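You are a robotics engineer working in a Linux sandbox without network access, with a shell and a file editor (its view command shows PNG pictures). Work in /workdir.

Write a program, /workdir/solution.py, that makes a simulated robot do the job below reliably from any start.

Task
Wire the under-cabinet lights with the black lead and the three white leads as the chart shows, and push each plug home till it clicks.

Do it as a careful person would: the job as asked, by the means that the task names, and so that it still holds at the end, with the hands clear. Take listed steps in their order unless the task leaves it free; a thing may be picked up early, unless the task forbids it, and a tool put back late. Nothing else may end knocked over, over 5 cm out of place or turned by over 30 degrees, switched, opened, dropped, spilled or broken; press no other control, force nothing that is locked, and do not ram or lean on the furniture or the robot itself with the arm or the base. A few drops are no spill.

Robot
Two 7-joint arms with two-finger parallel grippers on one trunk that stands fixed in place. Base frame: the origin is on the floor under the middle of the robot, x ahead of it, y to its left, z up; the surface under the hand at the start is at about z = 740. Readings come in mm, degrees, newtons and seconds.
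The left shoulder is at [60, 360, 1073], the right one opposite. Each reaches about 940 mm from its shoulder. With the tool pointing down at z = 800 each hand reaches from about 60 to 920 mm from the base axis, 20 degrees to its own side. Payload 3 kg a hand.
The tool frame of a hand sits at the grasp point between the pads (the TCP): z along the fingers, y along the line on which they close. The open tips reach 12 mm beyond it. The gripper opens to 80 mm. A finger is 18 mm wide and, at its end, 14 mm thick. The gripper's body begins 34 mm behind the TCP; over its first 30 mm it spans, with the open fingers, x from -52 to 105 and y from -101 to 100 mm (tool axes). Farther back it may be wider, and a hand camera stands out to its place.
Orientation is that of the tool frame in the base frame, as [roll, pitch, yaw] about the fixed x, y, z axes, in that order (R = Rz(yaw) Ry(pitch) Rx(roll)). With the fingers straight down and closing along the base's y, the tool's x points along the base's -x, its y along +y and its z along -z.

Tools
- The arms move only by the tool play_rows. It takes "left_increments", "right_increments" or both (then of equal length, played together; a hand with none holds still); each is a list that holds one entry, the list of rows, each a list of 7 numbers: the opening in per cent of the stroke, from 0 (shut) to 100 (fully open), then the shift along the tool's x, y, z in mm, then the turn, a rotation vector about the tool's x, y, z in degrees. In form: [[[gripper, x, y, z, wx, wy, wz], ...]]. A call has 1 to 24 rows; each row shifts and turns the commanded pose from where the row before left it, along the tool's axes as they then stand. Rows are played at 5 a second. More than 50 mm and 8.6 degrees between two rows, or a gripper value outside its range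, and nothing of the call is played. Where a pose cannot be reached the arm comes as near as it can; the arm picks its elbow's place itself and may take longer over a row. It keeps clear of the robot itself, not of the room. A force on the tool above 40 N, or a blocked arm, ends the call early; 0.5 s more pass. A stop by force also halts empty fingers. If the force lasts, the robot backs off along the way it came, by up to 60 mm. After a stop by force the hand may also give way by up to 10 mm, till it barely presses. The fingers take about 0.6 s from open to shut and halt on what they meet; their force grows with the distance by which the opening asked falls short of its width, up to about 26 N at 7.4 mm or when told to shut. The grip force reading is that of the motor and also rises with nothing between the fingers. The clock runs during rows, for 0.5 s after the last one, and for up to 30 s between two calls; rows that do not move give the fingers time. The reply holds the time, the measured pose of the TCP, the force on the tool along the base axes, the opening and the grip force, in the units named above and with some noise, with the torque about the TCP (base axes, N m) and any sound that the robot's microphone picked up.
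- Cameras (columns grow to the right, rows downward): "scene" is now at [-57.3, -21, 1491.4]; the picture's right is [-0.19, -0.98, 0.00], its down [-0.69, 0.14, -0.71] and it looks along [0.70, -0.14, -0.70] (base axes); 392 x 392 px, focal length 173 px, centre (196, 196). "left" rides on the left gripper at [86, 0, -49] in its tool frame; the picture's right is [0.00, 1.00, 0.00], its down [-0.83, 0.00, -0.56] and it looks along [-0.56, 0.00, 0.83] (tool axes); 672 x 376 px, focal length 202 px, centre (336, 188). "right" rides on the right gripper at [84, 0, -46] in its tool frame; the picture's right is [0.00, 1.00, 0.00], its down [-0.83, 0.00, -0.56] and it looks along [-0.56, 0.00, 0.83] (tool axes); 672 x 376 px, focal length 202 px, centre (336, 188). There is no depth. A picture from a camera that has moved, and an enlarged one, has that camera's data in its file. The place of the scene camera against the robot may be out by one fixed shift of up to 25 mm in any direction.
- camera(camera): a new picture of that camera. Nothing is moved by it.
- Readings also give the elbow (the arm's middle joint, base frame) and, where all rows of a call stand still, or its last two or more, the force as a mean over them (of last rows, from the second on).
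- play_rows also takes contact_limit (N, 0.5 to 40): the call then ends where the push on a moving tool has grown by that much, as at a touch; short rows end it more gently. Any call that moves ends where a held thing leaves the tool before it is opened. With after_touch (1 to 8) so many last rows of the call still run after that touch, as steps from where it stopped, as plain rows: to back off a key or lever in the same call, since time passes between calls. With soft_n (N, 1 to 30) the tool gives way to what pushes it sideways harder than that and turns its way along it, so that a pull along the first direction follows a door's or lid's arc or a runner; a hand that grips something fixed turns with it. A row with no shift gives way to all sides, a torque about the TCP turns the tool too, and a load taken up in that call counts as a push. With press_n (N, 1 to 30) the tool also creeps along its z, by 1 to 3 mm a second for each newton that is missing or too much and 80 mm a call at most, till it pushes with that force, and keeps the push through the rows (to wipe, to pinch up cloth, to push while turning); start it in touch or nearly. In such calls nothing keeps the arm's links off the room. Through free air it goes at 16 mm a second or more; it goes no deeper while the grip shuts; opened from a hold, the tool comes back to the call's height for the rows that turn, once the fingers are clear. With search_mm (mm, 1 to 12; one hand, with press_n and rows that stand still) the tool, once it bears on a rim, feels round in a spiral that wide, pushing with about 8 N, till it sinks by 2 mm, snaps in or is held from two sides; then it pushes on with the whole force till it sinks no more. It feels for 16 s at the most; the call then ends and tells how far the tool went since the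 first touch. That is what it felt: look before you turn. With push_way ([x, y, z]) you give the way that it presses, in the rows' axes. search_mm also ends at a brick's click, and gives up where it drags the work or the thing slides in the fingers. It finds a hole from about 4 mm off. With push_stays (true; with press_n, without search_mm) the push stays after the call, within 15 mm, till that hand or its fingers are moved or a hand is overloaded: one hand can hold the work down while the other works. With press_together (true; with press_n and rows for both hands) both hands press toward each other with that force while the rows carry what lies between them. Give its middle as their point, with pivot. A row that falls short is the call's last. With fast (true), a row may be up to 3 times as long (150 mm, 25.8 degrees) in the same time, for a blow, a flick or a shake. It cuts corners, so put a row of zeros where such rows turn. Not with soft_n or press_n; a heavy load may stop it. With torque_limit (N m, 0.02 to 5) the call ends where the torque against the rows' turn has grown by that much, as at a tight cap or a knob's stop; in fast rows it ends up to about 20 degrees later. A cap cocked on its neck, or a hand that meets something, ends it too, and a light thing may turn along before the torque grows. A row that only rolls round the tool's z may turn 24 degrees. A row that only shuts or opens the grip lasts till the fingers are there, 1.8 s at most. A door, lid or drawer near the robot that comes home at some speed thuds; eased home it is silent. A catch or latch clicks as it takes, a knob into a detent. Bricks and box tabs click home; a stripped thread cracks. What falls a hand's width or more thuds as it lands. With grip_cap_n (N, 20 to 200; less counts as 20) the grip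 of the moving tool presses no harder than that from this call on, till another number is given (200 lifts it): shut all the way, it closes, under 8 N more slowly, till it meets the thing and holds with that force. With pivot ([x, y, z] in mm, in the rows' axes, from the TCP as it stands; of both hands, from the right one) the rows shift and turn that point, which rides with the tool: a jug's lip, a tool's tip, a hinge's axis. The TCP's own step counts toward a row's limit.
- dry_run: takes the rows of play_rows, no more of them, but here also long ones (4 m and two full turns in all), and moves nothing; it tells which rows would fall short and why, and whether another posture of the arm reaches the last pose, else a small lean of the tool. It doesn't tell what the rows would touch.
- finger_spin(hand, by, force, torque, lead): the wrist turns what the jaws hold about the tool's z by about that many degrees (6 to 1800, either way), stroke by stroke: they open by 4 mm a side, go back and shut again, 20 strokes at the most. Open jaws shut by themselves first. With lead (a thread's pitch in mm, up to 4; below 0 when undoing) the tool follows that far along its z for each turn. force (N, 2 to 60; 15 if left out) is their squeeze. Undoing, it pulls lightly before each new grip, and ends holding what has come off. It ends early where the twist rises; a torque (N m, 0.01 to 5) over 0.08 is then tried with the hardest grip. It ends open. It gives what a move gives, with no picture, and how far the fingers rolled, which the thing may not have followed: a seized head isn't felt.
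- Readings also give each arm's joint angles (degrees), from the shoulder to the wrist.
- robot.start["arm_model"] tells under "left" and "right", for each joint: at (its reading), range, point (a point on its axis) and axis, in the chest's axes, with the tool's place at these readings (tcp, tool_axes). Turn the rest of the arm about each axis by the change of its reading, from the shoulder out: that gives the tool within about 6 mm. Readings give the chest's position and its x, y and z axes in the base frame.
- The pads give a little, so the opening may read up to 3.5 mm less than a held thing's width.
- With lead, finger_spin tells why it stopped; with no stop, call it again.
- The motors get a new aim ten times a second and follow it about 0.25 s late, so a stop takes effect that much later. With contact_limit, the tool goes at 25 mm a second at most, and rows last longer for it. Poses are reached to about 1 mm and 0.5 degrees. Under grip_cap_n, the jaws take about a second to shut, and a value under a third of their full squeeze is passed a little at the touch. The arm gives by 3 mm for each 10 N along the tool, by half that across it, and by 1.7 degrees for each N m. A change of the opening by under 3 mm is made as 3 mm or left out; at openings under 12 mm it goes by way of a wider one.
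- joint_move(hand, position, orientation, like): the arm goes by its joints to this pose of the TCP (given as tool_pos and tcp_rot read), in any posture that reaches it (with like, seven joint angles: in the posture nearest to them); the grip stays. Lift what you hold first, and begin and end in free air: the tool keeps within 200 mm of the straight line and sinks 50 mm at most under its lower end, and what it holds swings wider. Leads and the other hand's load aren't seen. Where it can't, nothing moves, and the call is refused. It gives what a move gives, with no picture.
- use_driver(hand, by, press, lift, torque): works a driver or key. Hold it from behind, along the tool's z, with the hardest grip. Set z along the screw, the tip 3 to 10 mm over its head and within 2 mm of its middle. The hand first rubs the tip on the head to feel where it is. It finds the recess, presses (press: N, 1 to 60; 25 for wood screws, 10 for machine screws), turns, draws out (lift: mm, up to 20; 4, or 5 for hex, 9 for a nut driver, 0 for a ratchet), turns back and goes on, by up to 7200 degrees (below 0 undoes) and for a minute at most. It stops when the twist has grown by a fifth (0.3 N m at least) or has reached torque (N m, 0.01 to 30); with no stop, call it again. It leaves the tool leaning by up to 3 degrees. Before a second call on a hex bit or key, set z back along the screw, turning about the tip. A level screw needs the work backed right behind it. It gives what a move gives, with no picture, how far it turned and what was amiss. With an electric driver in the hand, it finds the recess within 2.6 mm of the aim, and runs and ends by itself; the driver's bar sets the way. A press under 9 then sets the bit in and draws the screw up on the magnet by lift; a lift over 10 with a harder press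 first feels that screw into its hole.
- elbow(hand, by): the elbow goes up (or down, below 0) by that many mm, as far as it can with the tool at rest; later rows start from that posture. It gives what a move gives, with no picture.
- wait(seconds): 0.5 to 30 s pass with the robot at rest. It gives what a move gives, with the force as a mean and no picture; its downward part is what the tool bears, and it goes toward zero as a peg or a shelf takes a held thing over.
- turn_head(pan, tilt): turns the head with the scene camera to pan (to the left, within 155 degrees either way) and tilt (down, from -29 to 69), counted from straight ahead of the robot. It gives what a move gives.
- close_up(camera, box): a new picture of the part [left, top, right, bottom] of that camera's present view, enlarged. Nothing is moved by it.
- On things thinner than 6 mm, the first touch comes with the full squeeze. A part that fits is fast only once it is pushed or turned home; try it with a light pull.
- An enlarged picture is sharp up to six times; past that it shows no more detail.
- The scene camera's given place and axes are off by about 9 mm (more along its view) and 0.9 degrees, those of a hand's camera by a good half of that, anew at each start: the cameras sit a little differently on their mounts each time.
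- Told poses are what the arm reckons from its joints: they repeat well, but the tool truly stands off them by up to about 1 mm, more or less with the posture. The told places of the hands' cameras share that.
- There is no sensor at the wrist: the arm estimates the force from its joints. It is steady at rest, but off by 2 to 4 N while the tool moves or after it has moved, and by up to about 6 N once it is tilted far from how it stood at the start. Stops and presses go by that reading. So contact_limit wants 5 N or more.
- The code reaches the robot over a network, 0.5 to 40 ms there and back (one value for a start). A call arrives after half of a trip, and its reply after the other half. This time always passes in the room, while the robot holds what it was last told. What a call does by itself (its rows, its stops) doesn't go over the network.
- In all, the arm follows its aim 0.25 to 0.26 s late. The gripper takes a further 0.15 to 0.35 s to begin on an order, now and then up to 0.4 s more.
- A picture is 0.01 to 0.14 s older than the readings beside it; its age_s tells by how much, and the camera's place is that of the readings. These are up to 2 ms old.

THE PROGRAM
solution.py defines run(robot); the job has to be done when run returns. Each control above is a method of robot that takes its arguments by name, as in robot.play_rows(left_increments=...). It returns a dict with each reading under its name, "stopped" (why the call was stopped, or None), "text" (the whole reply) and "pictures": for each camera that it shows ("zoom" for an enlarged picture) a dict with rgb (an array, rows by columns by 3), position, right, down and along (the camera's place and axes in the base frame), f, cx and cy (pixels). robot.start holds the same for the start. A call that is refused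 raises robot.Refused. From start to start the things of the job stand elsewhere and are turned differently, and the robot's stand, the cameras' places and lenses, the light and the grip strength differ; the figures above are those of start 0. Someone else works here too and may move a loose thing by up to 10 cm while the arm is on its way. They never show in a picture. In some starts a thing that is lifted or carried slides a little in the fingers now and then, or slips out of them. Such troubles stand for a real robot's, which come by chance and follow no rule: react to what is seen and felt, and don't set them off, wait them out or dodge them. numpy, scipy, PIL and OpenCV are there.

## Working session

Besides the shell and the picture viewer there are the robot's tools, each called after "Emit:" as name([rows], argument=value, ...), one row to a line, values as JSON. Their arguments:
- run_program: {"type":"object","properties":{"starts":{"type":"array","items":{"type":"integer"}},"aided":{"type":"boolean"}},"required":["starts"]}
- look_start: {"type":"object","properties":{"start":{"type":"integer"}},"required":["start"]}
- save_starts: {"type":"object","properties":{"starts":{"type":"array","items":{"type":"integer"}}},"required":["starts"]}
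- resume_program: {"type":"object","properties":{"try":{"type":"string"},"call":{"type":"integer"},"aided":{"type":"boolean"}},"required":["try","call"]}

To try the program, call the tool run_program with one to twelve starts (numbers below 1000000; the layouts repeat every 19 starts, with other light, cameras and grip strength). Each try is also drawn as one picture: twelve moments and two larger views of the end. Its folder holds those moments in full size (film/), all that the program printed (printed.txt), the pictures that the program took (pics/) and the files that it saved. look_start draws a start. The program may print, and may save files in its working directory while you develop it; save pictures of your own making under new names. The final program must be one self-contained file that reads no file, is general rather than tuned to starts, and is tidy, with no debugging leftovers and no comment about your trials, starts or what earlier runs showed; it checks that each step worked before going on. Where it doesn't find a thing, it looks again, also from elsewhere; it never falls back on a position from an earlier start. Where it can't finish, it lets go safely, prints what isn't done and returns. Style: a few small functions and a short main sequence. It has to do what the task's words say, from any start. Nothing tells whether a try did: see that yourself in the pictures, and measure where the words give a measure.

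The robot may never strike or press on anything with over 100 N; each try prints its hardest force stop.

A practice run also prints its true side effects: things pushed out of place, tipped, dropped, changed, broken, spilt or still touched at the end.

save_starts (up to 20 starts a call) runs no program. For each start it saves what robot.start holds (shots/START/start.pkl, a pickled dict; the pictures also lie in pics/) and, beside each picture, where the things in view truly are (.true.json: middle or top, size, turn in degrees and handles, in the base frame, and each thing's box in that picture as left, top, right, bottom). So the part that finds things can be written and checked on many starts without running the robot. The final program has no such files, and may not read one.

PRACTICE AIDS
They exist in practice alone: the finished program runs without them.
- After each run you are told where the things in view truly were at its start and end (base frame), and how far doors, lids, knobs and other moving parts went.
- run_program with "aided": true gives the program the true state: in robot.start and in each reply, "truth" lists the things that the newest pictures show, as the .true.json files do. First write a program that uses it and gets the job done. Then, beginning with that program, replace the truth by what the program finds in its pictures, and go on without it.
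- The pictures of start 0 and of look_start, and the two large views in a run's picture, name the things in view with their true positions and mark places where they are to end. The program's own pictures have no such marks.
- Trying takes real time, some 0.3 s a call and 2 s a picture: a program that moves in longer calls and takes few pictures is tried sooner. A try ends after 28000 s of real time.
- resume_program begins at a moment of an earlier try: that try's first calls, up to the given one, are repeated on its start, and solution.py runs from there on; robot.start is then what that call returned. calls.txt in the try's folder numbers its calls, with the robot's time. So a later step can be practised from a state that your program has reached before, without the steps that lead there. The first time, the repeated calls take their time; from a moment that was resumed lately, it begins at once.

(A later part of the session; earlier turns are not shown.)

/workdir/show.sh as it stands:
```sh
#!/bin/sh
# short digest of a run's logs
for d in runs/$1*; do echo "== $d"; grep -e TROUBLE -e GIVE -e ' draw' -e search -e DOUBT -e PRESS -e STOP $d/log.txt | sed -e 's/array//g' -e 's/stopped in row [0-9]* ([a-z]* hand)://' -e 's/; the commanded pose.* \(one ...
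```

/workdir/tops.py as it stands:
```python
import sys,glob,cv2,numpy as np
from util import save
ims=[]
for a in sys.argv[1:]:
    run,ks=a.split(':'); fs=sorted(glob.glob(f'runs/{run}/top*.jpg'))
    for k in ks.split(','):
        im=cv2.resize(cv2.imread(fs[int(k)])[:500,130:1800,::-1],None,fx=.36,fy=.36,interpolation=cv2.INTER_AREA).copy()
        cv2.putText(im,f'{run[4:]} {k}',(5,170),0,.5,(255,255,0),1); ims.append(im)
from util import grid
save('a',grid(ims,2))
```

Emit:
run_program(starts=[112,131,116,135,103,111,96,108])

```text
start 112: the program ran to its end; ended at 715 s after 358 calls; force stops 0; side effects: none; picture: runs/017_start112/film.png
truly, at the start (base frame, mm): black lead middle [686.0, 67.0, 745.0]; black plug middle [673.0, 222.0, 746.0], turned -88.0 degrees; black plug middle [701.0, -88.0, 746.0], turned 145.0 degrees; white lead middle [719.0, -54.0, 743.0]; white plug middle [721.0, 182.0, 746.0], turned 60.0 degrees; white plug middle [717.0, -290.0, 746.0], turned 98.0 degrees; white lead middle [680.0, 79.0, 743.0]; white plug middle [721.0, 311.0, 746.0], turned 44.0 degrees; white plug middle [646.0, -154.0, 746.0], turned 107.0 degrees; white lead middle [603.0, 101.0, 743.0]; white plug middle [614.0, 336.0, 746.0], turned 59.0 degrees; white plug middle [591.0, -135.0, 746.0], turned 98.0 degrees; toe kick clip middle [681.0, 467.0, 755.0], turned -80.0 degrees
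truly, at the end (base frame, mm): black lead middle [648.0, 150.0, 759.0]; black plug middle [730.0, 195.0, 775.0], turned 4.0 degrees; black plug middle [731.0, 112.0, 776.0], turned 106.0 degrees; white lead middle [643.0, -154.0, 754.0]; white plug middle [731.0, 13.0, 776.0], turned 90.0 degrees; white plug middle [731.0, -315.0, 776.0], turned -108.0 degrees; white lead middle [627.0, -79.0, 755.0]; white plug middle [731.0, 58.0, 776.0], turned 82.0 degrees; white plug middle [731.0, -220.0, 776.0], turned 99.0 degrees; white lead middle [609.0, -87.0, 755.0]; white plug middle [731.0, -32.0, 775.0], turned 12.0 degrees; white plug middle [730.0, -125.0, 776.0], turned 174.0 degrees; leveling foot middle [623.0, 552.0, 759.0], turned -90.0 degrees; toe kick clip middle [681.0, 467.0, 755.0], turned -80.0 degrees; leveling foot middle [708.0, 552.0, 759.0], turned -90.0 degrees; leveling foot middle [793.0, 552.0, 759.0], turned -90.0 degrees
left []

start 131: the program ran to its end; ended at 735 s after 367 calls; force stops 0; side effects: none; picture: runs/017_start131/film.png
truly, at the start (base frame, mm): black lead middle [686.0, 67.0, 745.0]; black plug middle [673.0, 222.0, 746.0], turned -88.0 degrees; black plug middle [701.0, -88.0, 746.0], turned 145.0 degrees; white lead middle [719.0, -54.0, 743.0]; white plug middle [721.0, 181.0, 746.0], turned 60.0 degrees; white plug middle [717.0, -290.0, 746.0], turned 98.0 degrees; white lead middle [680.0, 79.0, 743.0]; white plug middle [721.0, 311.0, 746.0], turned 44.0 degrees; white plug middle [646.0, -154.0, 746.0], turned 107.0 degrees; white lead middle [603.0, 101.0, 743.0]; white plug middle [614.0, 336.0, 746.0], turned 59.0 degrees; white plug middle [591.0, -135.0, 746.0], turned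 98.0 degrees; toe kick clip middle [681.0, 467.0, 755.0], turned -80.0 degrees; leveling foot middle [623.0, 552.0, 759.0], turned -90.0 degrees; toe kick clip middle [806.0, 462.0, 755.0], turned -105.0 degrees; leveling foot middle [708.0, 552.0, 759.0], turned -90.0 degrees
truly, at the end (base frame, mm): black lead middle [648.0, 150.0, 760.0]; black plug middle [731.0, 195.0, 776.0], turned 110.0 degrees; black plug middle [731.0, 112.0, 776.0], turned -143.0 degrees; white lead middle [643.0, -151.0, 755.0]; white plug middle [731.0, 13.0, 776.0], turned 107.0 degrees; white plug middle [731.0, -315.0, 776.0], turned -91.0 degrees; white lead middle [627.0, -79.0, 755.0]; white plug middle [731.0, 58.0, 776.0], turned -77.0 degrees; white plug middle [731.0, -220.0, 776.0], turned -105.0 degrees; white lead middle [609.0, -86.0, 756.0]; white plug middle [731.0, -32.0, 776.0], turned -45.0 degrees; white plug middle [731.0, -125.0, 776.0], turned 174.0 degrees; leveling foot middle [623.0, 552.0, 759.0], turned -90.0 degrees; toe kick clip middle [681.0, 467.0, 755.0], turned -80.0 degrees; leveling foot middle [708.0, 552.0, 759.0], turned -90.0 degrees; toe kick clip middle [806.0, 462.0, 755.0], turned -105.0 degrees
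left []

start 116: the program ran to its end; ended at 833 s after 406 calls; force stops 0; side effects: none; picture: runs/017_start116/film.png
truly, at the start (base frame, mm): black lead middle [697.0, 120.0, 745.0]; black plug middle [717.0, 274.0, 746.0], turned 123.0 degrees; black plug middle [648.0, -26.0, 746.0], turned -117.0 degrees; white lead middle [665.0, -85.0, 743.0]; white plug middle [657.0, 151.0, 746.0], turned 66.0 degrees; white plug middle [672.0, -320.0, 746.0], turned 100.0 degrees; white lead middle [688.0, 51.0, 743.0]; white plug middle [657.0, 285.0, 746.0], turned 3.0 degrees; white plug middle [718.0, -183.0, 746.0], turned -3.0 degrees; white lead middle [597.0, 85.0, 743.0]; white plug middle [614.0, 320.0, 746.0], turned 58.0 degrees; white plug middle [581.0, -150.0, 746.0], turned 97.0 degrees; toe kick clip middle [681.0, 517.0, 755.0], turned -80.0 degrees; leveling foot middle [623.0, 602.0, 759.0], turned -90.0 degrees
truly, at the end (base frame, mm): black lead middle [648.0, 200.0, 760.0]; black plug middle [731.0, 245.0, 776.0], turned -133.0 degrees; black plug middle [731.0, 162.0, 776.0], turned 102.0 degrees; white lead middle [640.0, -96.0, 757.0]; white plug middle [731.0, 63.0, 776.0], turned -39.0 degrees; white plug middle [730.0, -265.0, 776.0], turned 104.0 degrees; white lead middle [630.0, -23.0, 754.0]; white plug middle [731.0, 108.0, 776.0], turned 97.0 degrees; white plug middle [731.0, -170.0, 776.0], turned 101.0 degrees; white lead middle [609.0, -39.0, 756.0]; white plug middle [731.0, 18.0, 776.0], turned -86.0 degrees; white plug middle [731.0, -75.0, 776.0], turned -125.0 degrees; leveling foot middle [623.0, 602.0, 759.0], turned -90.0 degrees; toe kick clip middle [681.0, 517.0, 755.0], turned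 -80.0 degrees; leveling foot middle [708.0, 602.0, 759.0], turned -90.0 degrees; toe kick clip middle [806.0, 512.0, 755.0], turned -105.0 degrees
left []

start 135: the program ran to its end; ended at 712 s after 356 calls; force stops 0; side effects: none; picture: runs/017_start135/film.png
truly, at the start (base frame, mm): black lead middle [697.0, 121.0, 745.0]; black plug middle [717.0, 274.0, 746.0], turned 123.0 degrees; black plug middle [648.0, -26.0, 746.0], turned -117.0 degrees; white lead middle [665.0, -84.0, 743.0]; white plug middle [657.0, 151.0, 746.0], turned 66.0 degrees; white plug middle [672.0, -320.0, 746.0], turned 100.0 degrees; white lead middle [688.0, 51.0, 743.0]; white plug middle [657.0, 285.0, 746.0], turned 3.0 degrees; white plug middle [718.0, -183.0, 746.0], turned -3.0 degrees; white lead middle [597.0, 85.0, 743.0]; white plug middle [613.0, 320.0, 746.0], turned 58.0 degrees; white plug middle [581.0, -150.0, 746.0], turned 97.0 degrees; toe kick clip middle [681.0, 517.0, 755.0], turned -80.0 degrees; leveling foot middle [623.0, 602.0, 759.0], turned -90.0 degrees; toe kick clip middle [806.0, 512.0, 755.0], turned -105.0 degrees
truly, at the end (base frame, mm): black lead middle [648.0, 200.0, 760.0]; black plug middle [731.0, 245.0, 776.0], turned -43.0 degrees; black plug middle [731.0, 162.0, 776.0], turned 104.0 degrees; white lead middle [640.0, -98.0, 758.0]; white plug middle [731.0, 63.0, 776.0], turned 88.0 degrees; white plug middle [731.0, -265.0, 776.0], turned 97.0 degrees; white lead middle [629.0, -23.0, 754.0]; white plug middle [731.0, 108.0, 776.0], turned 83.0 degrees; white plug middle [731.0, -170.0, 776.0], turned 103.0 degrees; white lead middle [609.0, -38.0, 755.0]; white plug middle [731.0,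 18.0, 776.0], turned 74.0 degrees; white plug middle [731.0, -75.0, 776.0], turned -170.0 degrees; leveling foot middle [623.0, 602.0, 759.0], turned -90.0 degrees; toe kick clip middle [681.0, 517.0, 755.0], turned -80.0 degrees; leveling foot middle [708.0, 602.0, 759.0], turned -90.0 degrees; toe kick clip middle [806.0, 512.0, 755.0], turned -105.0 degrees
left []

start 103: the program ran to its end; ended at 617 s after 315 calls; force stops 0; side effects: none; picture: runs/017_start103/film.png
truly, at the start (base frame, mm): black lead middle [668.0, 72.0, 745.0]; black plug middle [699.0, 224.0, 746.0], turned 137.0 degrees; black plug middle [627.0, -78.0, 746.0], turned -59.0 degrees; white lead middle [692.0, -145.0, 743.0]; white plug middle [705.0, 90.0, 746.0], turned 73.0 degrees; white plug middle [695.0, -381.0, 746.0], turned 100.0 degrees; white lead middle [650.0, -77.0, 743.0]; white plug middle [656.0, 159.0, 746.0], turned 81.0 degrees; white plug middle [644.0, -313.0, 746.0], turned 97.0 degrees; white lead middle [623.0, 145.0, 743.0]; white plug middle [657.0, 378.0, 746.0], turned 53.0 degrees; white plug middle [589.0, -88.0, 746.0], turned 92.0 degrees; toe kick clip middle [681.0, 467.0, 755.0], turned -80.0 degrees; leveling foot middle [623.0, 552.0, 759.0], turned -90.0 degrees; leveling foot middle [708.0, 552.0, 759.0], turned -90.0 degrees; toe kick clip middle [806.0, 462.0, 755.0], turned -105.0 degrees
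truly, at the end (base frame, mm): black lead middle [648.0, 150.0, 760.0]; black plug middle [731.0, 195.0, 776.0], turned 177.0 degrees; black plug middle [731.0, 112.0, 776.0], turned 101.0 degrees; white lead middle [643.0, -155.0, 755.0]; white plug middle [731.0, 13.0, 776.0], turned -109.0 degrees; white plug middle [731.0, -315.0, 776.0], turned -158.0 degrees; white lead middle [627.0, -83.0, 755.0]; white plug middle [731.0, 58.0, 776.0], turned 79.0 degrees; white plug middle [730.0, -220.0, 775.0], turned -177.0 degrees; white lead middle [609.0, -88.0, 756.0]; white plug middle [731.0, -32.0, 776.0], turned 149.0 degrees; white plug middle [731.0, -125.0, 776.0], turned 177.0 degrees; leveling foot middle [623.0, 552.0, 759.0], turned -90.0 degrees; toe kick clip middle [681.0, 467.0, 755.0], turned -80.0 degrees; leveling foot middle [708.0, 552.0, 759.0], turned -90.0 degrees; leveling foot middle [793.0, 552.0, 759.0], turned -90.0 degrees
left []

start 111: the program ran to its end; ended at 681 s after 342 calls; force stops 0; side effects: none; picture: runs/017_start111/film.png
truly, at the start (base frame, mm): black lead middle [691.0, 54.0, 744.0]; black plug middle [695.0, 210.0, 746.0], turned 61.0 degrees; black plug middle [709.0, -100.0, 746.0], turned -78.0 degrees; white lead middle [639.0, -125.0, 743.0]; white plug middle [655.0, 111.0, 746.0], turned 58.0 degrees; white plug middle [623.0, -360.0, 746.0], turned 97.0 degrees; white lead middle [698.0, -129.0, 743.0]; white plug middle [683.0, 106.0, 748.0], turned 5.0 degrees; white plug middle [716.0, -364.0, 746.0], turned 177.0 degrees; white lead middle [641.0, 127.0, 743.0]; white plug middle [692.0, 357.0, 746.0], turned 73.0 degrees; white plug middle [590.0, -103.0, 746.0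], turned 93.0 degrees; toe kick clip middle [681.0, 467.0, 755.0], turned -80.0 degrees; wiring chart middle [970.0, -90.0, 873.0], turned -85.0 degrees; leveling foot middle [623.0, 552.0, 759.0], turned -90.0 degrees
truly, at the end (base frame, mm): black lead middle [648.0, 149.0, 759.0]; black plug middle [731.0, 195.0, 776.0], turned -95.0 degrees; black plug middle [730.0, 112.0, 775.0], turned -164.0 degrees; white lead middle [628.0, -83.0, 755.0]; white plug middle [731.0, 58.0, 776.0], turned 115.0 degrees; white plug middle [731.0, -220.0, 776.0], turned 151.0 degrees; white lead middle [642.0, -147.0, 755.0]; white plug middle [731.0, 13.0, 776.0], turned 100.0 degrees; white plug middle [731.0, -315.0, 776.0], turned 101.0 degrees; white lead middle [609.0, -88.0, 756.0]; white plug middle [731.0, -32.0, 776.0], turned -97.0 degrees; white plug middle [731.0, -125.0, 776.0], turned -145.0 degrees; leveling foot middle [623.0, 552.0, 759.0], turned -90.0 degrees; toe kick clip middle [681.0, 467.0, 755.0], turned -80.0 degrees; leveling foot middle [708.0, 552.0, 759.0], turned -90.0 degrees; leveling foot middle [793.0, 552.0, 759.0], turned -90.0 degrees
left []

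start 96: the program ran to its end; ended at 615 s after 317 calls; force stops 0; side effects: none; picture: runs/017_start96/film.png
truly, at the start (base frame, mm): black lead middle [710.0, 89.0, 743.0]; black plug middle [707.0, 245.0, 746.0], turned 60.0 degrees; black plug middle [707.0, -67.0, 746.0], turned 82.0 degrees; white lead middle [585.0, -55.0, 743.0]; white plug middle [574.0, 181.0, 746.0], turned 64.0 degrees; white plug middle [596.0, -290.0, 746.0], turned 103.0 degrees; white lead middle [646.0, 74.0, 743.0]; white plug middle [661.0, 308.0, 746.0], turned 60.0 degrees; white plug middle [657.0, -161.0, 746.0], turned 82.0 degrees; white lead middle [693.0, -22.0, 743.0]; white plug middle [674.0, 212.0, 746.0], turned 74.0 degrees; white plug middle [693.0, -257.0, 746.0], turned 137.0 degrees; toe kick clip middle [681.0, 467.0, 755.0], turned -80.0 degrees
truly, at the end (base frame, mm): black lead middle [648.0, 149.0, 760.0]; black plug middle [731.0, 195.0, 776.0], turned -74.0 degrees; black plug middle [731.0, 112.0, 776.0], turned -179.0 degrees; white lead middle [640.0, -153.0, 762.0]; white plug middle [731.0, 13.0, 776.0], turned 70.0 degrees; white plug middle [731.0, -315.0, 776.0], turned -130.0 degrees; white lead middle [609.0, -84.0, 755.0]; white plug middle [731.0, -32.0, 776.0], turned 79.0 degrees; white plug middle [731.0, -125.0, 776.0], turned 123.0 degrees; white lead middle [629.0, -82.0, 755.0]; white plug middle [731.0, 58.0, 776.0], turned 85.0 degrees; white plug middle [731.0, -220.0, 776.0], turned -104.0 degrees; leveling foot middle [623.0, 552.0, 759.0], turned -90.0 degrees; toe kick clip middle [681.0, 467.0, 755.0], turned -80.0 degrees; leveling foot middle [708.0, 552.0, 759.0], turned -90.0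 degrees; leveling foot middle [793.0, 552.0, 759.0], turned -90.0 degrees
left []

start 108: the program ran to its end; ended at 639 s after 334 calls; force stops 0; side effects: none; picture: runs/017_start108/film.png
truly, at the start (base frame, mm): black lead middle [699.0, 120.0, 743.0]; black plug middle [682.0, 275.0, 746.0], turned 90.0 degrees; black plug middle [700.0, -35.0, 746.0], turned 141.0 degrees; white lead middle [679.0, -127.0, 747.0]; white plug middle [685.0, 106.0, 747.0], turned -82.0 degrees; white plug middle [657.0, -360.0, 746.0], turned 144.0 degrees; white lead middle [723.0, -143.0, 743.0]; white plug middle [722.0, 91.0, 746.0], turned 174.0 degrees; white plug middle [714.0, -378.0, 746.0], turned 132.0 degrees; white lead middle [669.0, 39.0, 743.0]; white plug middle [641.0, 273.0, 746.0], turned 39.0 degrees; white plug middle [701.0, -194.0, 746.0], turned 103.0 degrees; toe kick clip middle [681.0, 467.0, 755.0], turned -80.0 degrees; leveling foot middle [623.0, 552.0, 759.0], turned -90.0 degrees; leveling foot middle [708.0, 552.0, 759.0], turned -90.0 degrees; toe kick clip middle [806.0, 462.0, 755.0], turned -105.0 degrees
truly, at the end (base frame, mm): black lead middle [648.0, 149.0, 762.0]; black plug middle [731.0, 195.0, 776.0], turned 61.0 degrees; black plug middle [731.0, 112.0, 776.0], turned 167.0 degrees; white lead middle [627.0, -85.0, 758.0]; white plug middle [731.0, 58.0, 775.0], turned -4.0 degrees; white plug middle [731.0, -220.0, 776.0], turned 106.0 degrees; white lead middle [643.0, -155.0, 755.0]; white plug middle [731.0, 13.0, 776.0], turned 75.0 degrees; white plug middle [731.0, -315.0, 776.0], turned -122.0 degrees; white lead middle [613.0, -56.0, 755.0]; white plug middle [731.0, -32.0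, 776.0], turned 90.0 degrees; white plug middle [731.0, -125.0, 776.0], turned 101.0 degrees; leveling foot middle [623.0, 552.0, 759.0], turned -90.0 degrees; toe kick clip middle [681.0, 467.0, 755.0], turned -80.0 degrees; leveling foot middle [708.0, 552.0, 759.0], turned -90.0 degrees; leveling foot middle [793.0, 552.0, 759.0], turned -90.0 degrees
left []
```

```bash
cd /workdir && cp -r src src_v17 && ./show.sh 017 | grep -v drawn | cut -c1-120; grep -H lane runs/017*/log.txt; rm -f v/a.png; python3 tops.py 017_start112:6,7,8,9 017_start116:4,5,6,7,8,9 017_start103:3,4
```

```text
== runs/017_start103
== runs/017_start108
 draw A ('slide', 'right', 0, ([ -44., -162.]), ([ -60., -162.]), ([ -57., -162.]), -88, 109, 32)
 draw 2 ('slide', 'left', 0, ([-23., 123.]), ([-65., 83.]), ([-62., 83.]), 96, 2, 8)
 draw IN ('draw_by_plug', 'left', 65, ([-61., 303.]), ([-110., 423.]), ([-63., 118.]), -91, 11, 15)
== runs/017_start111
 draw C ('slide', 'right', 0, ([ -29., -333.]), ([ -65., -333.]), ([ -62., -333.]), -86, 26, 14)
 draw 2 ('slide', 'left', 0, ([-102., 137.]), ([-95., 117.]), ([-92., 117.]), 94, 14, 32)
== runs/017_start112
 draw C ('slide', 'right', 0, ([ -28., -259.]), ([ -65., -259.]), ([ -62., -259.]), -90, 102, 14)
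 draw 2 ('slide', 'left', 0, ([-24., 210.]), ([-65., 190.]), ([-62., 190.]), 88, 8, 9)
 draw 2 ('slide', 'left', 0, ([-31., 115.]), ([-40., 115.]), ([-37., 115.]), 94, 61, 28)
 draw OUT None
== runs/017_start116
 draw B ('slide', 'right', 0, ([ -26., -201.]), ([ -60., -201.]), ([ -57., -201.]), -84, 68, 14)
 draw OUT ('slide', 'left', 0, ([-28., 255.]), ([-65., 275.]), ([-62., 275.]), 82, 15, 30)
 draw 2 ('slide', 'left', 0, ([-88., 144.]), ([-110., 144.]), ([-107., 144.]), 88, 10, 32)
== runs/017_start131
 draw C ('slide', 'right', 0, ([ -27., -258.]), ([ -65., -258.]), ([ -62., -258.]), -90, 101, 14)
 draw 2 ('slide', 'left', 0, ([-24., 211.]), ([-65., 191.]), ([-62., 191.]), 90, 8, 9)
 draw 2 ('slide', 'left', 0, ([-31., 115.]), ([-40., 115.]), ([-37., 115.]), 92, 60, 28)
 draw OUT ('slide', 'left', 0, ([-78., 252.]), ([-85., 262.]), ([-82., 262.]), 94, 10, 33)
== runs/017_start135
 draw B ('slide', 'right', 0, ([ -27., -200.]), ([ -60., -200.]), ([ -57., -200.]), -84, 68, 14)
 draw OUT ('slide', 'left', 0, ([-28., 256.]), ([-65., 276.]), ([-62., 276.]), 82, 16, 30)
 draw 2 ('slide', 'left', 0, ([-71., 136.]), ([-95., 136.]), ([-92., 136.]), 86, 12, 32)
== runs/017_start96
runs/017_start103/log.txt: lane [[-65.0, 125.0], [-45.0, 435.0]]
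runs/017_start111/log.txt: lane [[-150.0, 125.0], [-145.0, 435.0]]
runs/017_start112/log.txt: lane [[-110.0, 125.0], [-110.0, 435.0]]
runs/017_start116/log.txt: lane [[-105.0, 125.0], [-105.0, 435.0]]
runs/017_start116/log.txt: lane [[-110.0, 125.0], [-105.0, 435.0]]
runs/017_start116/log.txt: lane [[-50.0, 125.0], [-45.0, 435.0]]
runs/017_start131/log.txt: lane [[-110.0, 125.0], [-110.0, 435.0]]
runs/017_start135/log.txt: lane [[-50.0, 125.0], [-45.0, 435.0]]
runs/017_start96/log.txt: lane [[-150.0, 125.0], [-150.0, 435.0]]
```

View /workdir/v/a.png

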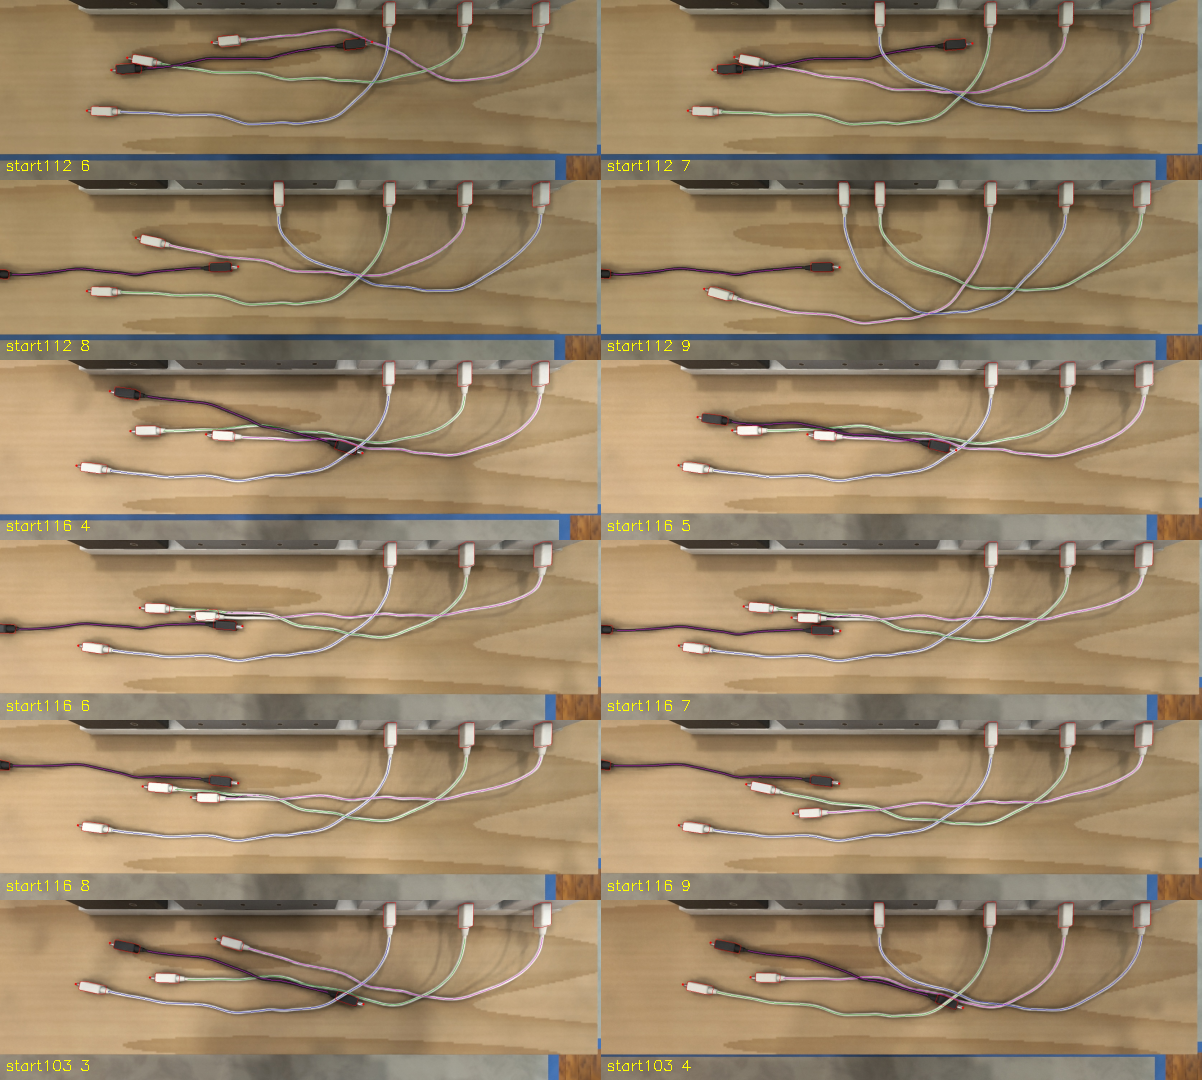

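```bash
cd /workdir && for s in 111 96 103; do echo == $s; grep -e covered -e option -e " draw " runs/017_start$s/log.txt | sed 's/array//g' | cut -c1-90 | paste - - | cut -c1-150; done; rm -f v/a.png; python3 tops.py 017_start111:4,5,6,7,8,9 017_start96:3,4,5,6,7,8
```

```text
== 111
  covered [(None, [-29.0, -333.0]), (None, [-61.0, 139.0])]	 draw C ('slide', 'right', 0, ([ -29., -333.]), ([ -65., -333.]), ([ -62., -333.]), -86, 2
  covered [(None, [-61.0, 140.0]), (None, [-64.0, -333.0])]	 option A connect right [-155.  -71.] -104 69 17 free
  covered [(None, [-61.0, 140.0]), (None, [-64.0, -332.0])]	 option B connect right [-122. -328.] -94 26 26 free
  covered [(None, [-64.0, -333.0]), (None, [-61.0, 140.0])]	 option C connect right [ -64. -333.] -90 128 128 free
  covered [('C', [-61.0, 130.0])]	 option OUT lay_aside left [-50. 237.] 86 8 8 free
  covered []	 option 2 connect left [-102.  137.] 94 -7 -12 False
 draw 2 ('slide', 'left', 0, ([-102.,  137.]), ([-95., 117.]), ([-92., 117.]), 94, 14, 32)	  covered []
 option 2 connect left [-94. 118.] 94 13 -6 free	  covered []
 option 1 connect left [-109.  187.] 82 16 -11 free	  covered []
 option 3 connect left [-91. 262.] 70 92 21 free	  covered []
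 option IN connect left [-144.  125.] -90 33 33 free	  covered []
 option OUT connect left [-158.  367.] 88 200 200 free	  covered []
== 96
  covered []	 option A connect right [ -87. -130.] -88 42 6 free
  covered []	 option B connect right [ -51. -225.] -88 67 67 free
  covered []	 option C connect right [-148. -258.] -88 59 59 free
  covered []	 option 2 connect left [-165.  106.] 88 53 7 free
  covered [('B', [-70.0, 205.0])]	 option OUT lay_aside left [-37. 276.] 88 19 19 free
  covered []	 option 1 connect left [-70. 204.] 72 29 11 free
  covered []	 option 3 connect left [-90. 285.] 74 78 22 free
  covered []	 option IN connect left [-142.  127.] -88 34 34 free
  covered []	 option OUT connect left [-161.  367.] 90 206 206 free
  covered []	
== 103
  covered [(None, [-88.0, 191.0]), (None, [-101.0, -281.0])]	 option A connect right [-156.  -57.] -98 2 2 free
  covered [(None, [-89.0, 191.0]), (None, [-101.0, -281.0])]	 option B connect right [-101. -281.] -92 24 19 free
  covered [('B', [-89.0, 200.0])]	 option C connect right [ -49. -349.] -88 142 142 free
  covered [('B', [-89.0, 200.0])]	 option 2 connect left [-41. 111.] 74 31 1 free
  covered [('B', [-88.0, 201.0])]	 option OUT lay_aside left [-46. 256.] 78 28 28 free
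  covered []	 option 1 connect left [-87. 202.] 90 23 0 free
  covered []	 option 3 connect left [-115.  260.] 70 56 22 free
  covered []	 option IN connect left [-60. 126.] -92 17 17 free
  covered []	 option OUT connect left [-81. 371.] 60 145 145 free
  covered []	
```

View /workdir/v/a.png

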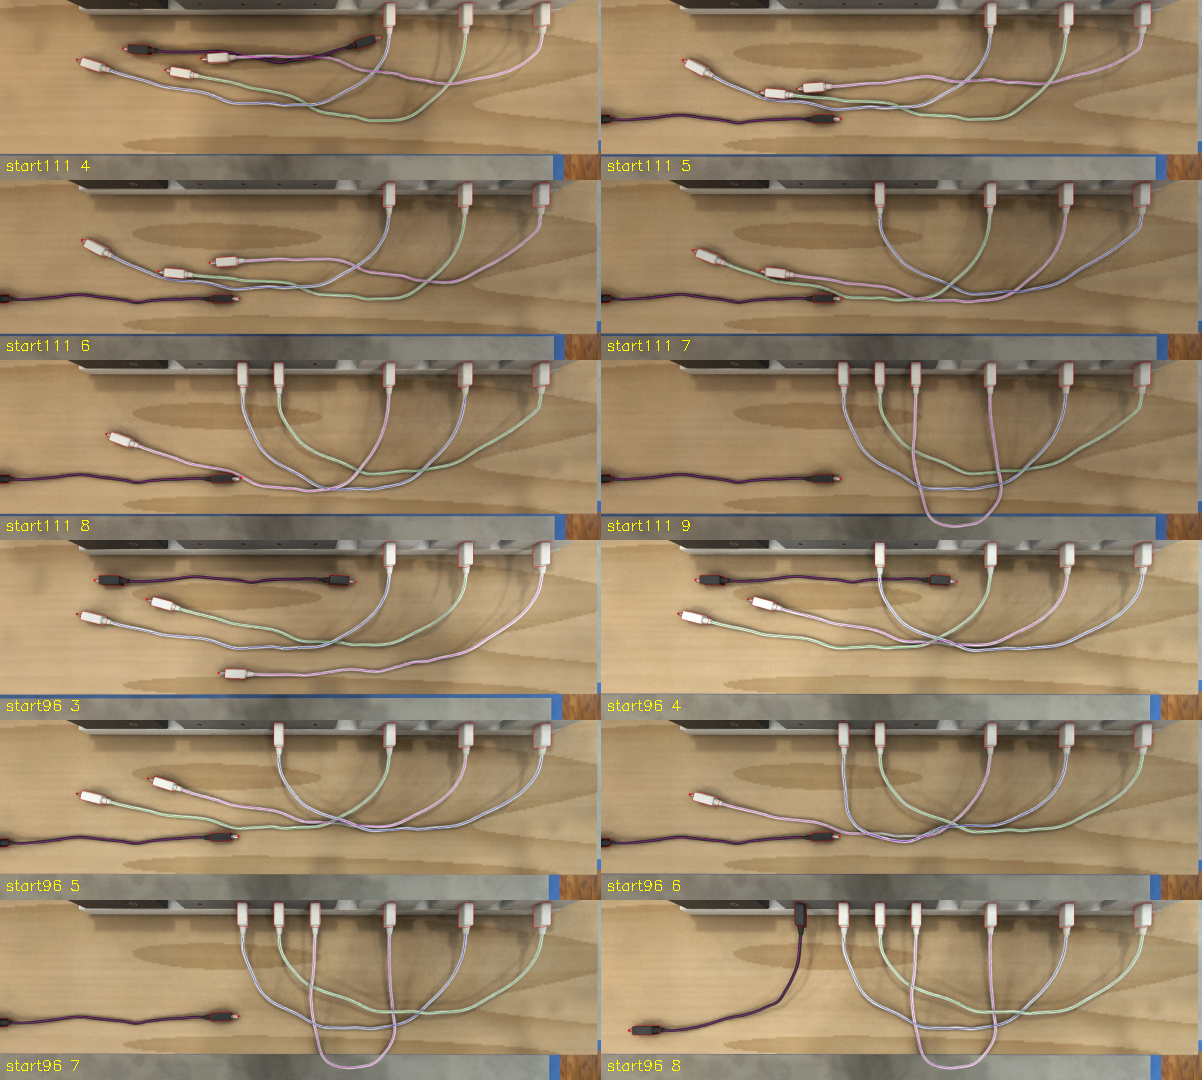

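```bash
cd /workdir && wc -l src/*.py && cat build.sh
```

```text
   41 src/a_head.py
   56 src/b_view.py
  100 src/c_hand.py
  100 src/d_rail.py
   72 src/d_schart.py
  294 src/e_leads.py
  269 src/f_work.py
  189 src/g_plan.py
   48 src/x_debug.py
   40 src/y_main.py
 1209 total
#!/bin/sh
cd /workdir; cat src/[a-y]_*.py > solution.py; python3 -c "import solution"
```

```bash
cd /workdir && cat src/a_head.py src/b_view.py src/c_hand.py src/d_rail.py
```

```text
"""Wires the under-cabinet lights: reads the chart, follows each lead in the pictures and pushes its plugs home.

Lengths are in mm and angles in degrees. The rail's frame has its origin in the mouth of the socket DIMMER 3,
x into the boxes, y along the row to the left and z up.
"""
import itertools
from collections import namedtuple
from contextlib import suppress
from dataclasses import dataclass, field
from functools import partial

import cv2
import numpy as np
from scipy import ndimage, sparse
from scipy.optimize import least_squares
from scipy.spatial.distance import cdist
from scipy.spatial.transform import Rotation

# The parts.
SOCKETS = {'OUT': 227, 'IN': 144, '1': 90, '2': 45, '3': 0, 'A': -93, 'B': -188, 'C': -283}  # A to C: the lamps
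LAMPS = 'ABC'
BENCH, BOX_TOP, LAMP_TOP = -36.0, 16.0, 22.0   # heights in the rail's frame
BENCH_Z = 740.0
REACH = 780.0   # from the shoulder, on the level, with the tool upright

DOWN = np.diag([-1.0, 1.0, -1.0])
X, Y, Z = np.eye(3)


class Trouble(Exception):
    """A step that did not work."""


def turn(axes, *angles):
    return Rotation.from_euler(axes, angles if len(axes) > 1 else angles[0], degrees=True).as_matrix()


def blur(image, sigma):
    return cv2.GaussianBlur(np.asarray(image, np.float32), (0, 0), sigma)


# ---------------------------------------------------------------- pictures

class View:
    """A picture with its camera's pose, corrected by the shift and turn `fix` along the camera's own axes."""

    def __init__(self, picture, fix=np.zeros(6)):
        self.picture, self.rgb, self.f = picture, picture['rgb'], picture['f']
        axes = np.array([picture['right'], picture['down'], picture['along']], float).T
        self.eye = np.asarray(picture['position'], float) + axes @ fix[:3]
        self.axes = axes @ Rotation.from_rotvec(fix[3:], degrees=True).as_matrix()
        self.centre = np.array([picture['cx'], picture['cy']]) - 0.5

    def project(self, points):
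        q = (points - self.eye) @ self.axes
        return self.centre + self.f * q[..., :2] / np.maximum(q[..., 2:], 1e-3)

    def warp(self, points):
        """The colours seen at a grid of points; black where the picture does not show them."""
        pixels = np.clip(self.project(points), -9, 9999).astype(np.float32)
        return cv2.remap(self.rgb, pixels, None, cv2.INTER_LINEAR).astype(np.float32)

    def shows(self, points, margin=1):
        pixels = self.project(points)
        return ((pixels >= margin) & (pixels <= np.array(self.rgb.shape[1::-1]) - 1 - margin)).all(-1)


def grid(xs, ys, zs):
    """Points on a plane, as rows by columns by 3; one of the three arguments is a single number."""
    return np.stack(np.meshgrid(xs, ys, zs, indexing='ij'), -1).squeeze().astype(float)


def warmth(rgb):
    """High on wood, near zero on white, grey and black things."""
    return (rgb[..., 0] - rgb[..., 2]) / (rgb[..., 0] + rgb[..., 2] + 20)


@dataclass
class Frame:
    origin: np.ndarray
    axes: np.ndarray

    def __call__(self, points):
        return self.origin + np.asarray(points, float) @ self.axes.T

    def local(self, points):
        return (points - self.origin) @ self.axes


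def upright(pose):
    return Frame(np.array(pose[:3], float), turn('z', pose[3]))


def socket_point(name):
    return np.array([0.0, SOCKETS[name], 0.0])


# ---------------------------------------------------------------- hands

def attitude(angles):
    """The tool's axes for (yaw, roll, lean). With all three zero it points down and its camera is on the robot's side."""
    return turn('ZXY', angles[0], angles[1], -angles[2]) @ DOWN


class Hand:
    def __init__(self, robot, side):
        self.robot, self.side, self.sign = robot, side, 1 if side == 'left' else -1
        self.fix, self.rail_pose, self.opening, self.parked = np.zeros(6), None, 80.0, False
        self.depth = None   # of the held thing under the TCP
        self.angles, self.shoulder = np.zeros(3), np.array([60, 360 * self.sign, 1073])
        self.take(robot.start)
        view = View(robot.start['pictures'][side])
        self.mount = Frame(self.tool.local(view.eye), self.tool.axes.T @ view.axes)
        self.lens = {k: view.picture[k] for k in ('rgb', 'f', 'cx', 'cy')}

    @property
    def rail(self):
        return upright(self.rail_pose)

    def take(self, reply):
        """Keeps the readings of a reply."""
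        self.reply = reply
        self.tool = Frame(np.array(reply[self.side + '_tool_pos'], float), turn('xyz', *reply[self.side + '_tcp_rot']))
        self.force = np.array(reply[self.side + '_wrist_force'], float)
        self.width = reply[self.side + '_gripper_width']
        yaw, roll, lean = Rotation.from_matrix(self.tool.axes @ DOWN).as_euler('ZXY', degrees=True)
        self.angles = np.array([self.angles[0] + (yaw - self.angles[0] + 180) % 360 - 180, roll, -lean])
        return reply

    def rows(self, poses, speed=200.0):
        """Rows that lead through the poses, each a position and (yaw, roll, lean), at `speed` mm a second."""
        rows, place, angles, axes = [], self.tool.origin, self.angles, self.tool.axes
        for goal, goal_angles in poses:
            shift, change = np.asarray(goal) - place, np.asarray(goal_angles) - angles
            count = int(np.ceil(max(np.linalg.norm(shift) * 5 / speed, np.linalg.norm(change) / 7.5, 1e-3)))
            for i in range(1, count + 1):
                after = attitude(angles + change * i / count)
                spin = Rotation.from_matrix(axes.T @ after).as_rotvec(degrees=True)
                rows.append([self.opening / 0.8, *(shift @ axes / count), *spin])
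                axes = after
            place, angles = place + shift, angles + change
        return np.array(rows).tolist()

    def still(self, count):
        return [[self.opening / 0.8] + [0.0] * 6] * count

    def play(self, rows, **options):
        self.parked = False
        for i in range(0, len(rows), 24):
            self.take(self.robot.play_rows(**{self.side + '_increments': [rows[i:i + 24]]}, **options))
            if self.reply['stopped']:
                print('  STOP', self.side, options, self.reply['stopped'][:150], self.tool.origin.round())  # DEV
                break
        return self.reply

    def move(self, *poses, speed=200.0, **options):
        """Moves through the poses and comes to rest. A move that may touch tells whether nothing stopped it."""
        stopped = self.play(self.rows(poses, speed) + self.still(2), **options)['stopped']
        if stopped and not options:
            raise Trouble(stopped)
        return not stopped

    def grip(self, opening):
        self.opening = opening
        self.play(self.still(1))
        self.play(self.still(2))

    def rise(self, height=BENCH_Z + 110):
        if self.tool.origin[2] < height - 5:
            self.move(([*self.tool.origin[:2], height], self.angles))

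    def park(self):
        if not self.parked:
            self.rise()
            self.move(([480, 400 * self.sign, BENCH_Z + 260], (0, 0, 0)))
            self.parked = True

    def camera(self):
        """The camera as it stands now, for working out where things will be in its picture."""
        right, down, along = (self.tool.axes @ self.mount.axes).T
        pose = dict(position=self.tool(self.mount.origin), right=right, down=down, along=along)
        return View({**self.lens, **pose}, self.fix)

    def look(self, points=None):
        """A picture, enlarged to the given points of the room if there are any."""
        if points is None:
            return View(self.robot.camera(camera=self.side)['pictures'][self.side], self.fix)
        camera = self.camera()
        pixels, size = camera.project(np.reshape(points, (-1, 3))), np.array(camera.rgb.shape[1::-1])
        span = size * np.clip((np.ptp(pixels, axis=0) / size).max(), 1 / 6, 1)
        corner = np.clip((pixels.min(0) + pixels.max(0) - span) / 2, 0, size - span)
        return self.enlarge([int(round(v)) for v in (*corner, *(corner + span))])

    def enlarge(self, box):
        return View(self.robot.close_up(camera=self.side, box=box)['pictures']['zoom'], self.fix)


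# ---------------------------------------------------------------- the rail and the cameras' true places

def rail_sketch(points):
    """Brightness and warmth of the row of boxes, seen from above, at points in the rail's frame."""
    x, y = points[..., 0], points[..., 1]
    shade = np.full(x.shape, 0.55, np.float32)
    boxes = [(192, 297, 0.15), (-27, 169, 0.38)] + [(SOCKETS[n] - 36, SOCKETS[n] + 36, 0.65) for n in LAMPS]
    for right, left, grey in boxes:
        shade[(x > -20) & (x < 68) & (y > right) & (y < left)] = grey
    for name in LAMPS:
        shade[np.hypot(x - 45, y - SOCKETS[name]) < 19] = 0.85
    return shade, ((x < -25) | (x > 68) | (y > 300) | (y < -325)).astype(np.float32)


def find_rail(view):
    """The rail's rough pose (x, y, z, yaw) in a picture from above, or None."""
    sketch = rail_sketch(grid(np.arange(-50, 84, 2), np.arange(-330, 316, 2), 0))
    best = (0.9, None)
    for yaw in np.arange(-24, 25, 1.5):
        points = upright([700, 0, BENCH_Z - BENCH + BOX_TOP, yaw])(grid(np.arange(-250, 350, 2), np.arange(-620, 620, 2), 0))
        rgb = view.warp(points)
        match = sum(cv2.matchTemplate(a, b, cv2.TM_CCOEFF_NORMED) for a, b in zip((rgb.mean(2), warmth(rgb)), sketch))
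        i, j = np.unravel_index(match.argmax(), match.shape)
        if match[i, j] > best[0]:
            best = (match[i, j], np.array([*points[i + 25, j + 165, :2], BENCH_Z - BENCH, yaw]))
    return best[1]


def find_holes(view, rail, names, reach):
    """Pixels of those sockets' mouths that the picture shows within `reach` of where the rail has them."""
    steps = np.arange(-reach - 7, reach + 7.1, 0.25)
    radius = np.hypot(*np.mgrid[-28:29, -28:29]) / 4
    dark, rim = (radius < 3.2) * 1.0, (abs(radius - 3.6) < 0.4) * 1.0
    patterns = [blur(p, 2) for p in (-dark, rim - 0.7 * dark, rim)]
    found = {}
    for name in names:
        points = rail(socket_point(name) + grid(0, steps, steps))
        grey = view.warp(points).mean(2)
        match = np.max([cv2.matchTemplate(grey, p, cv2.TM_CCOEFF_NORMED) for p in patterns], axis=0)
        match[ndimage.minimum_filter(view.shows(points), 57)[28:-28, 28:-28] == 0] = 0
        i, j = np.unravel_index(match.argmax(), match.shape)
        if match[i, j] > 0.75 and 0 < min(i, j) and max(i, j) < len(match) - 1:
            peak = [(a - c) / (2 * (a - 2 * b + c) - 1e-9) for a, b, c in (match[i - 1:i + 2, j], match[i, j - 1:j + 2])]
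            found[name] = view.project(points[i + 28, j + 28] + rail.axes @ [0, *peak] / 4)
    return found


def fit_camera(sightings, rough):
    """The camera's correction and the rail's pose that best explain the sighted sockets, and each one's error."""
    prior, spread = np.r_[np.zeros(6), rough], np.array([6, 6, 9, 0.6, 0.6, 0.6, 30, 30, 1.5, 3])

    def errors(x):
        rail = upright(x[6:])
        return np.array([(View(view.picture, x[:6]).project(rail(socket_point(name))) - pixel) * 200 / view.f
                         for view, name, pixel in sightings])

    x = prior
    for scale in (2.0, 0.3):
        x = least_squares(lambda x: np.r_[errors(x).ravel(), 0.15 * (x - prior) / spread], x,
                          loss='cauchy', f_scale=scale, x_scale=spread).x
    return x[:6], x[6:], np.linalg.norm(errors(x), axis=1)


def calibrate(hand, rough):
    """Looks at the sockets from several sides to learn where the rail is and how the camera sits on the hand."""
    middle = socket_point('1' if hand.sign > 0 else 'A')
    stations = [((-75, 0, 50), 0, 20), ((-70, -30, 60), 40, 15), ((-70, 30, 60), -40, 15), ((-60, 0, 85), 0, -5),
                ((-65, 100 * hand.sign, 45), 0, 10), ((-90, -40, 70), 25, 20), ((-90, 40, 70), -25, 20)]
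    hand.rail_pose, views = rough, []
    for place, yaw, lean in stations:
        hand.move((hand.rail(middle + place), (hand.rail_pose[3] + yaw, 0, lean)))
        aim = middle + [0, place[1] + 80 * np.sin(np.radians(yaw)), 0]
        views.append(hand.look(hand.rail(aim + grid(0, [-130, 130], [-25, 25]))))
        for reach in (20, 4):
            sightings = [(view, name, pixel) for view in views for name, pixel
                         in find_holes(View(view.picture, hand.fix), hand.rail, SOCKETS, reach).items()]
            if sightings:
                hand.fix, hand.rail_pose, errors = fit_camera(sightings, rough)
        good = [view for (view, _, _), error in zip(sightings, errors) if error < 0.6] if sightings else []
        if len(good) >= 14 and len(set(good)) >= 5:
            print('calib', hand.side, len(sightings), len(good), hand.fix.round(2), hand.rail_pose.round(2), np.median(errors).round(2), errors.max().round(2))  # DEV
            return True
    return False


def locate_rail(left, right):
    """Finds the rail and calibrates both hands' cameras on it."""
    right.park()
    for place in ([640, 0, 1030], [600, 100, 1090], [600, -80, 1060]):
        left.rise()
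        left.move((place, (0, 0, -10)))
        rough = find_rail(left.look())
        if rough is not None and calibrate(left, rough):
            left.park()
            if calibrate(right, left.rail_pose):
                return
            right.park()
    raise Trouble('the row of sockets was not found')
```

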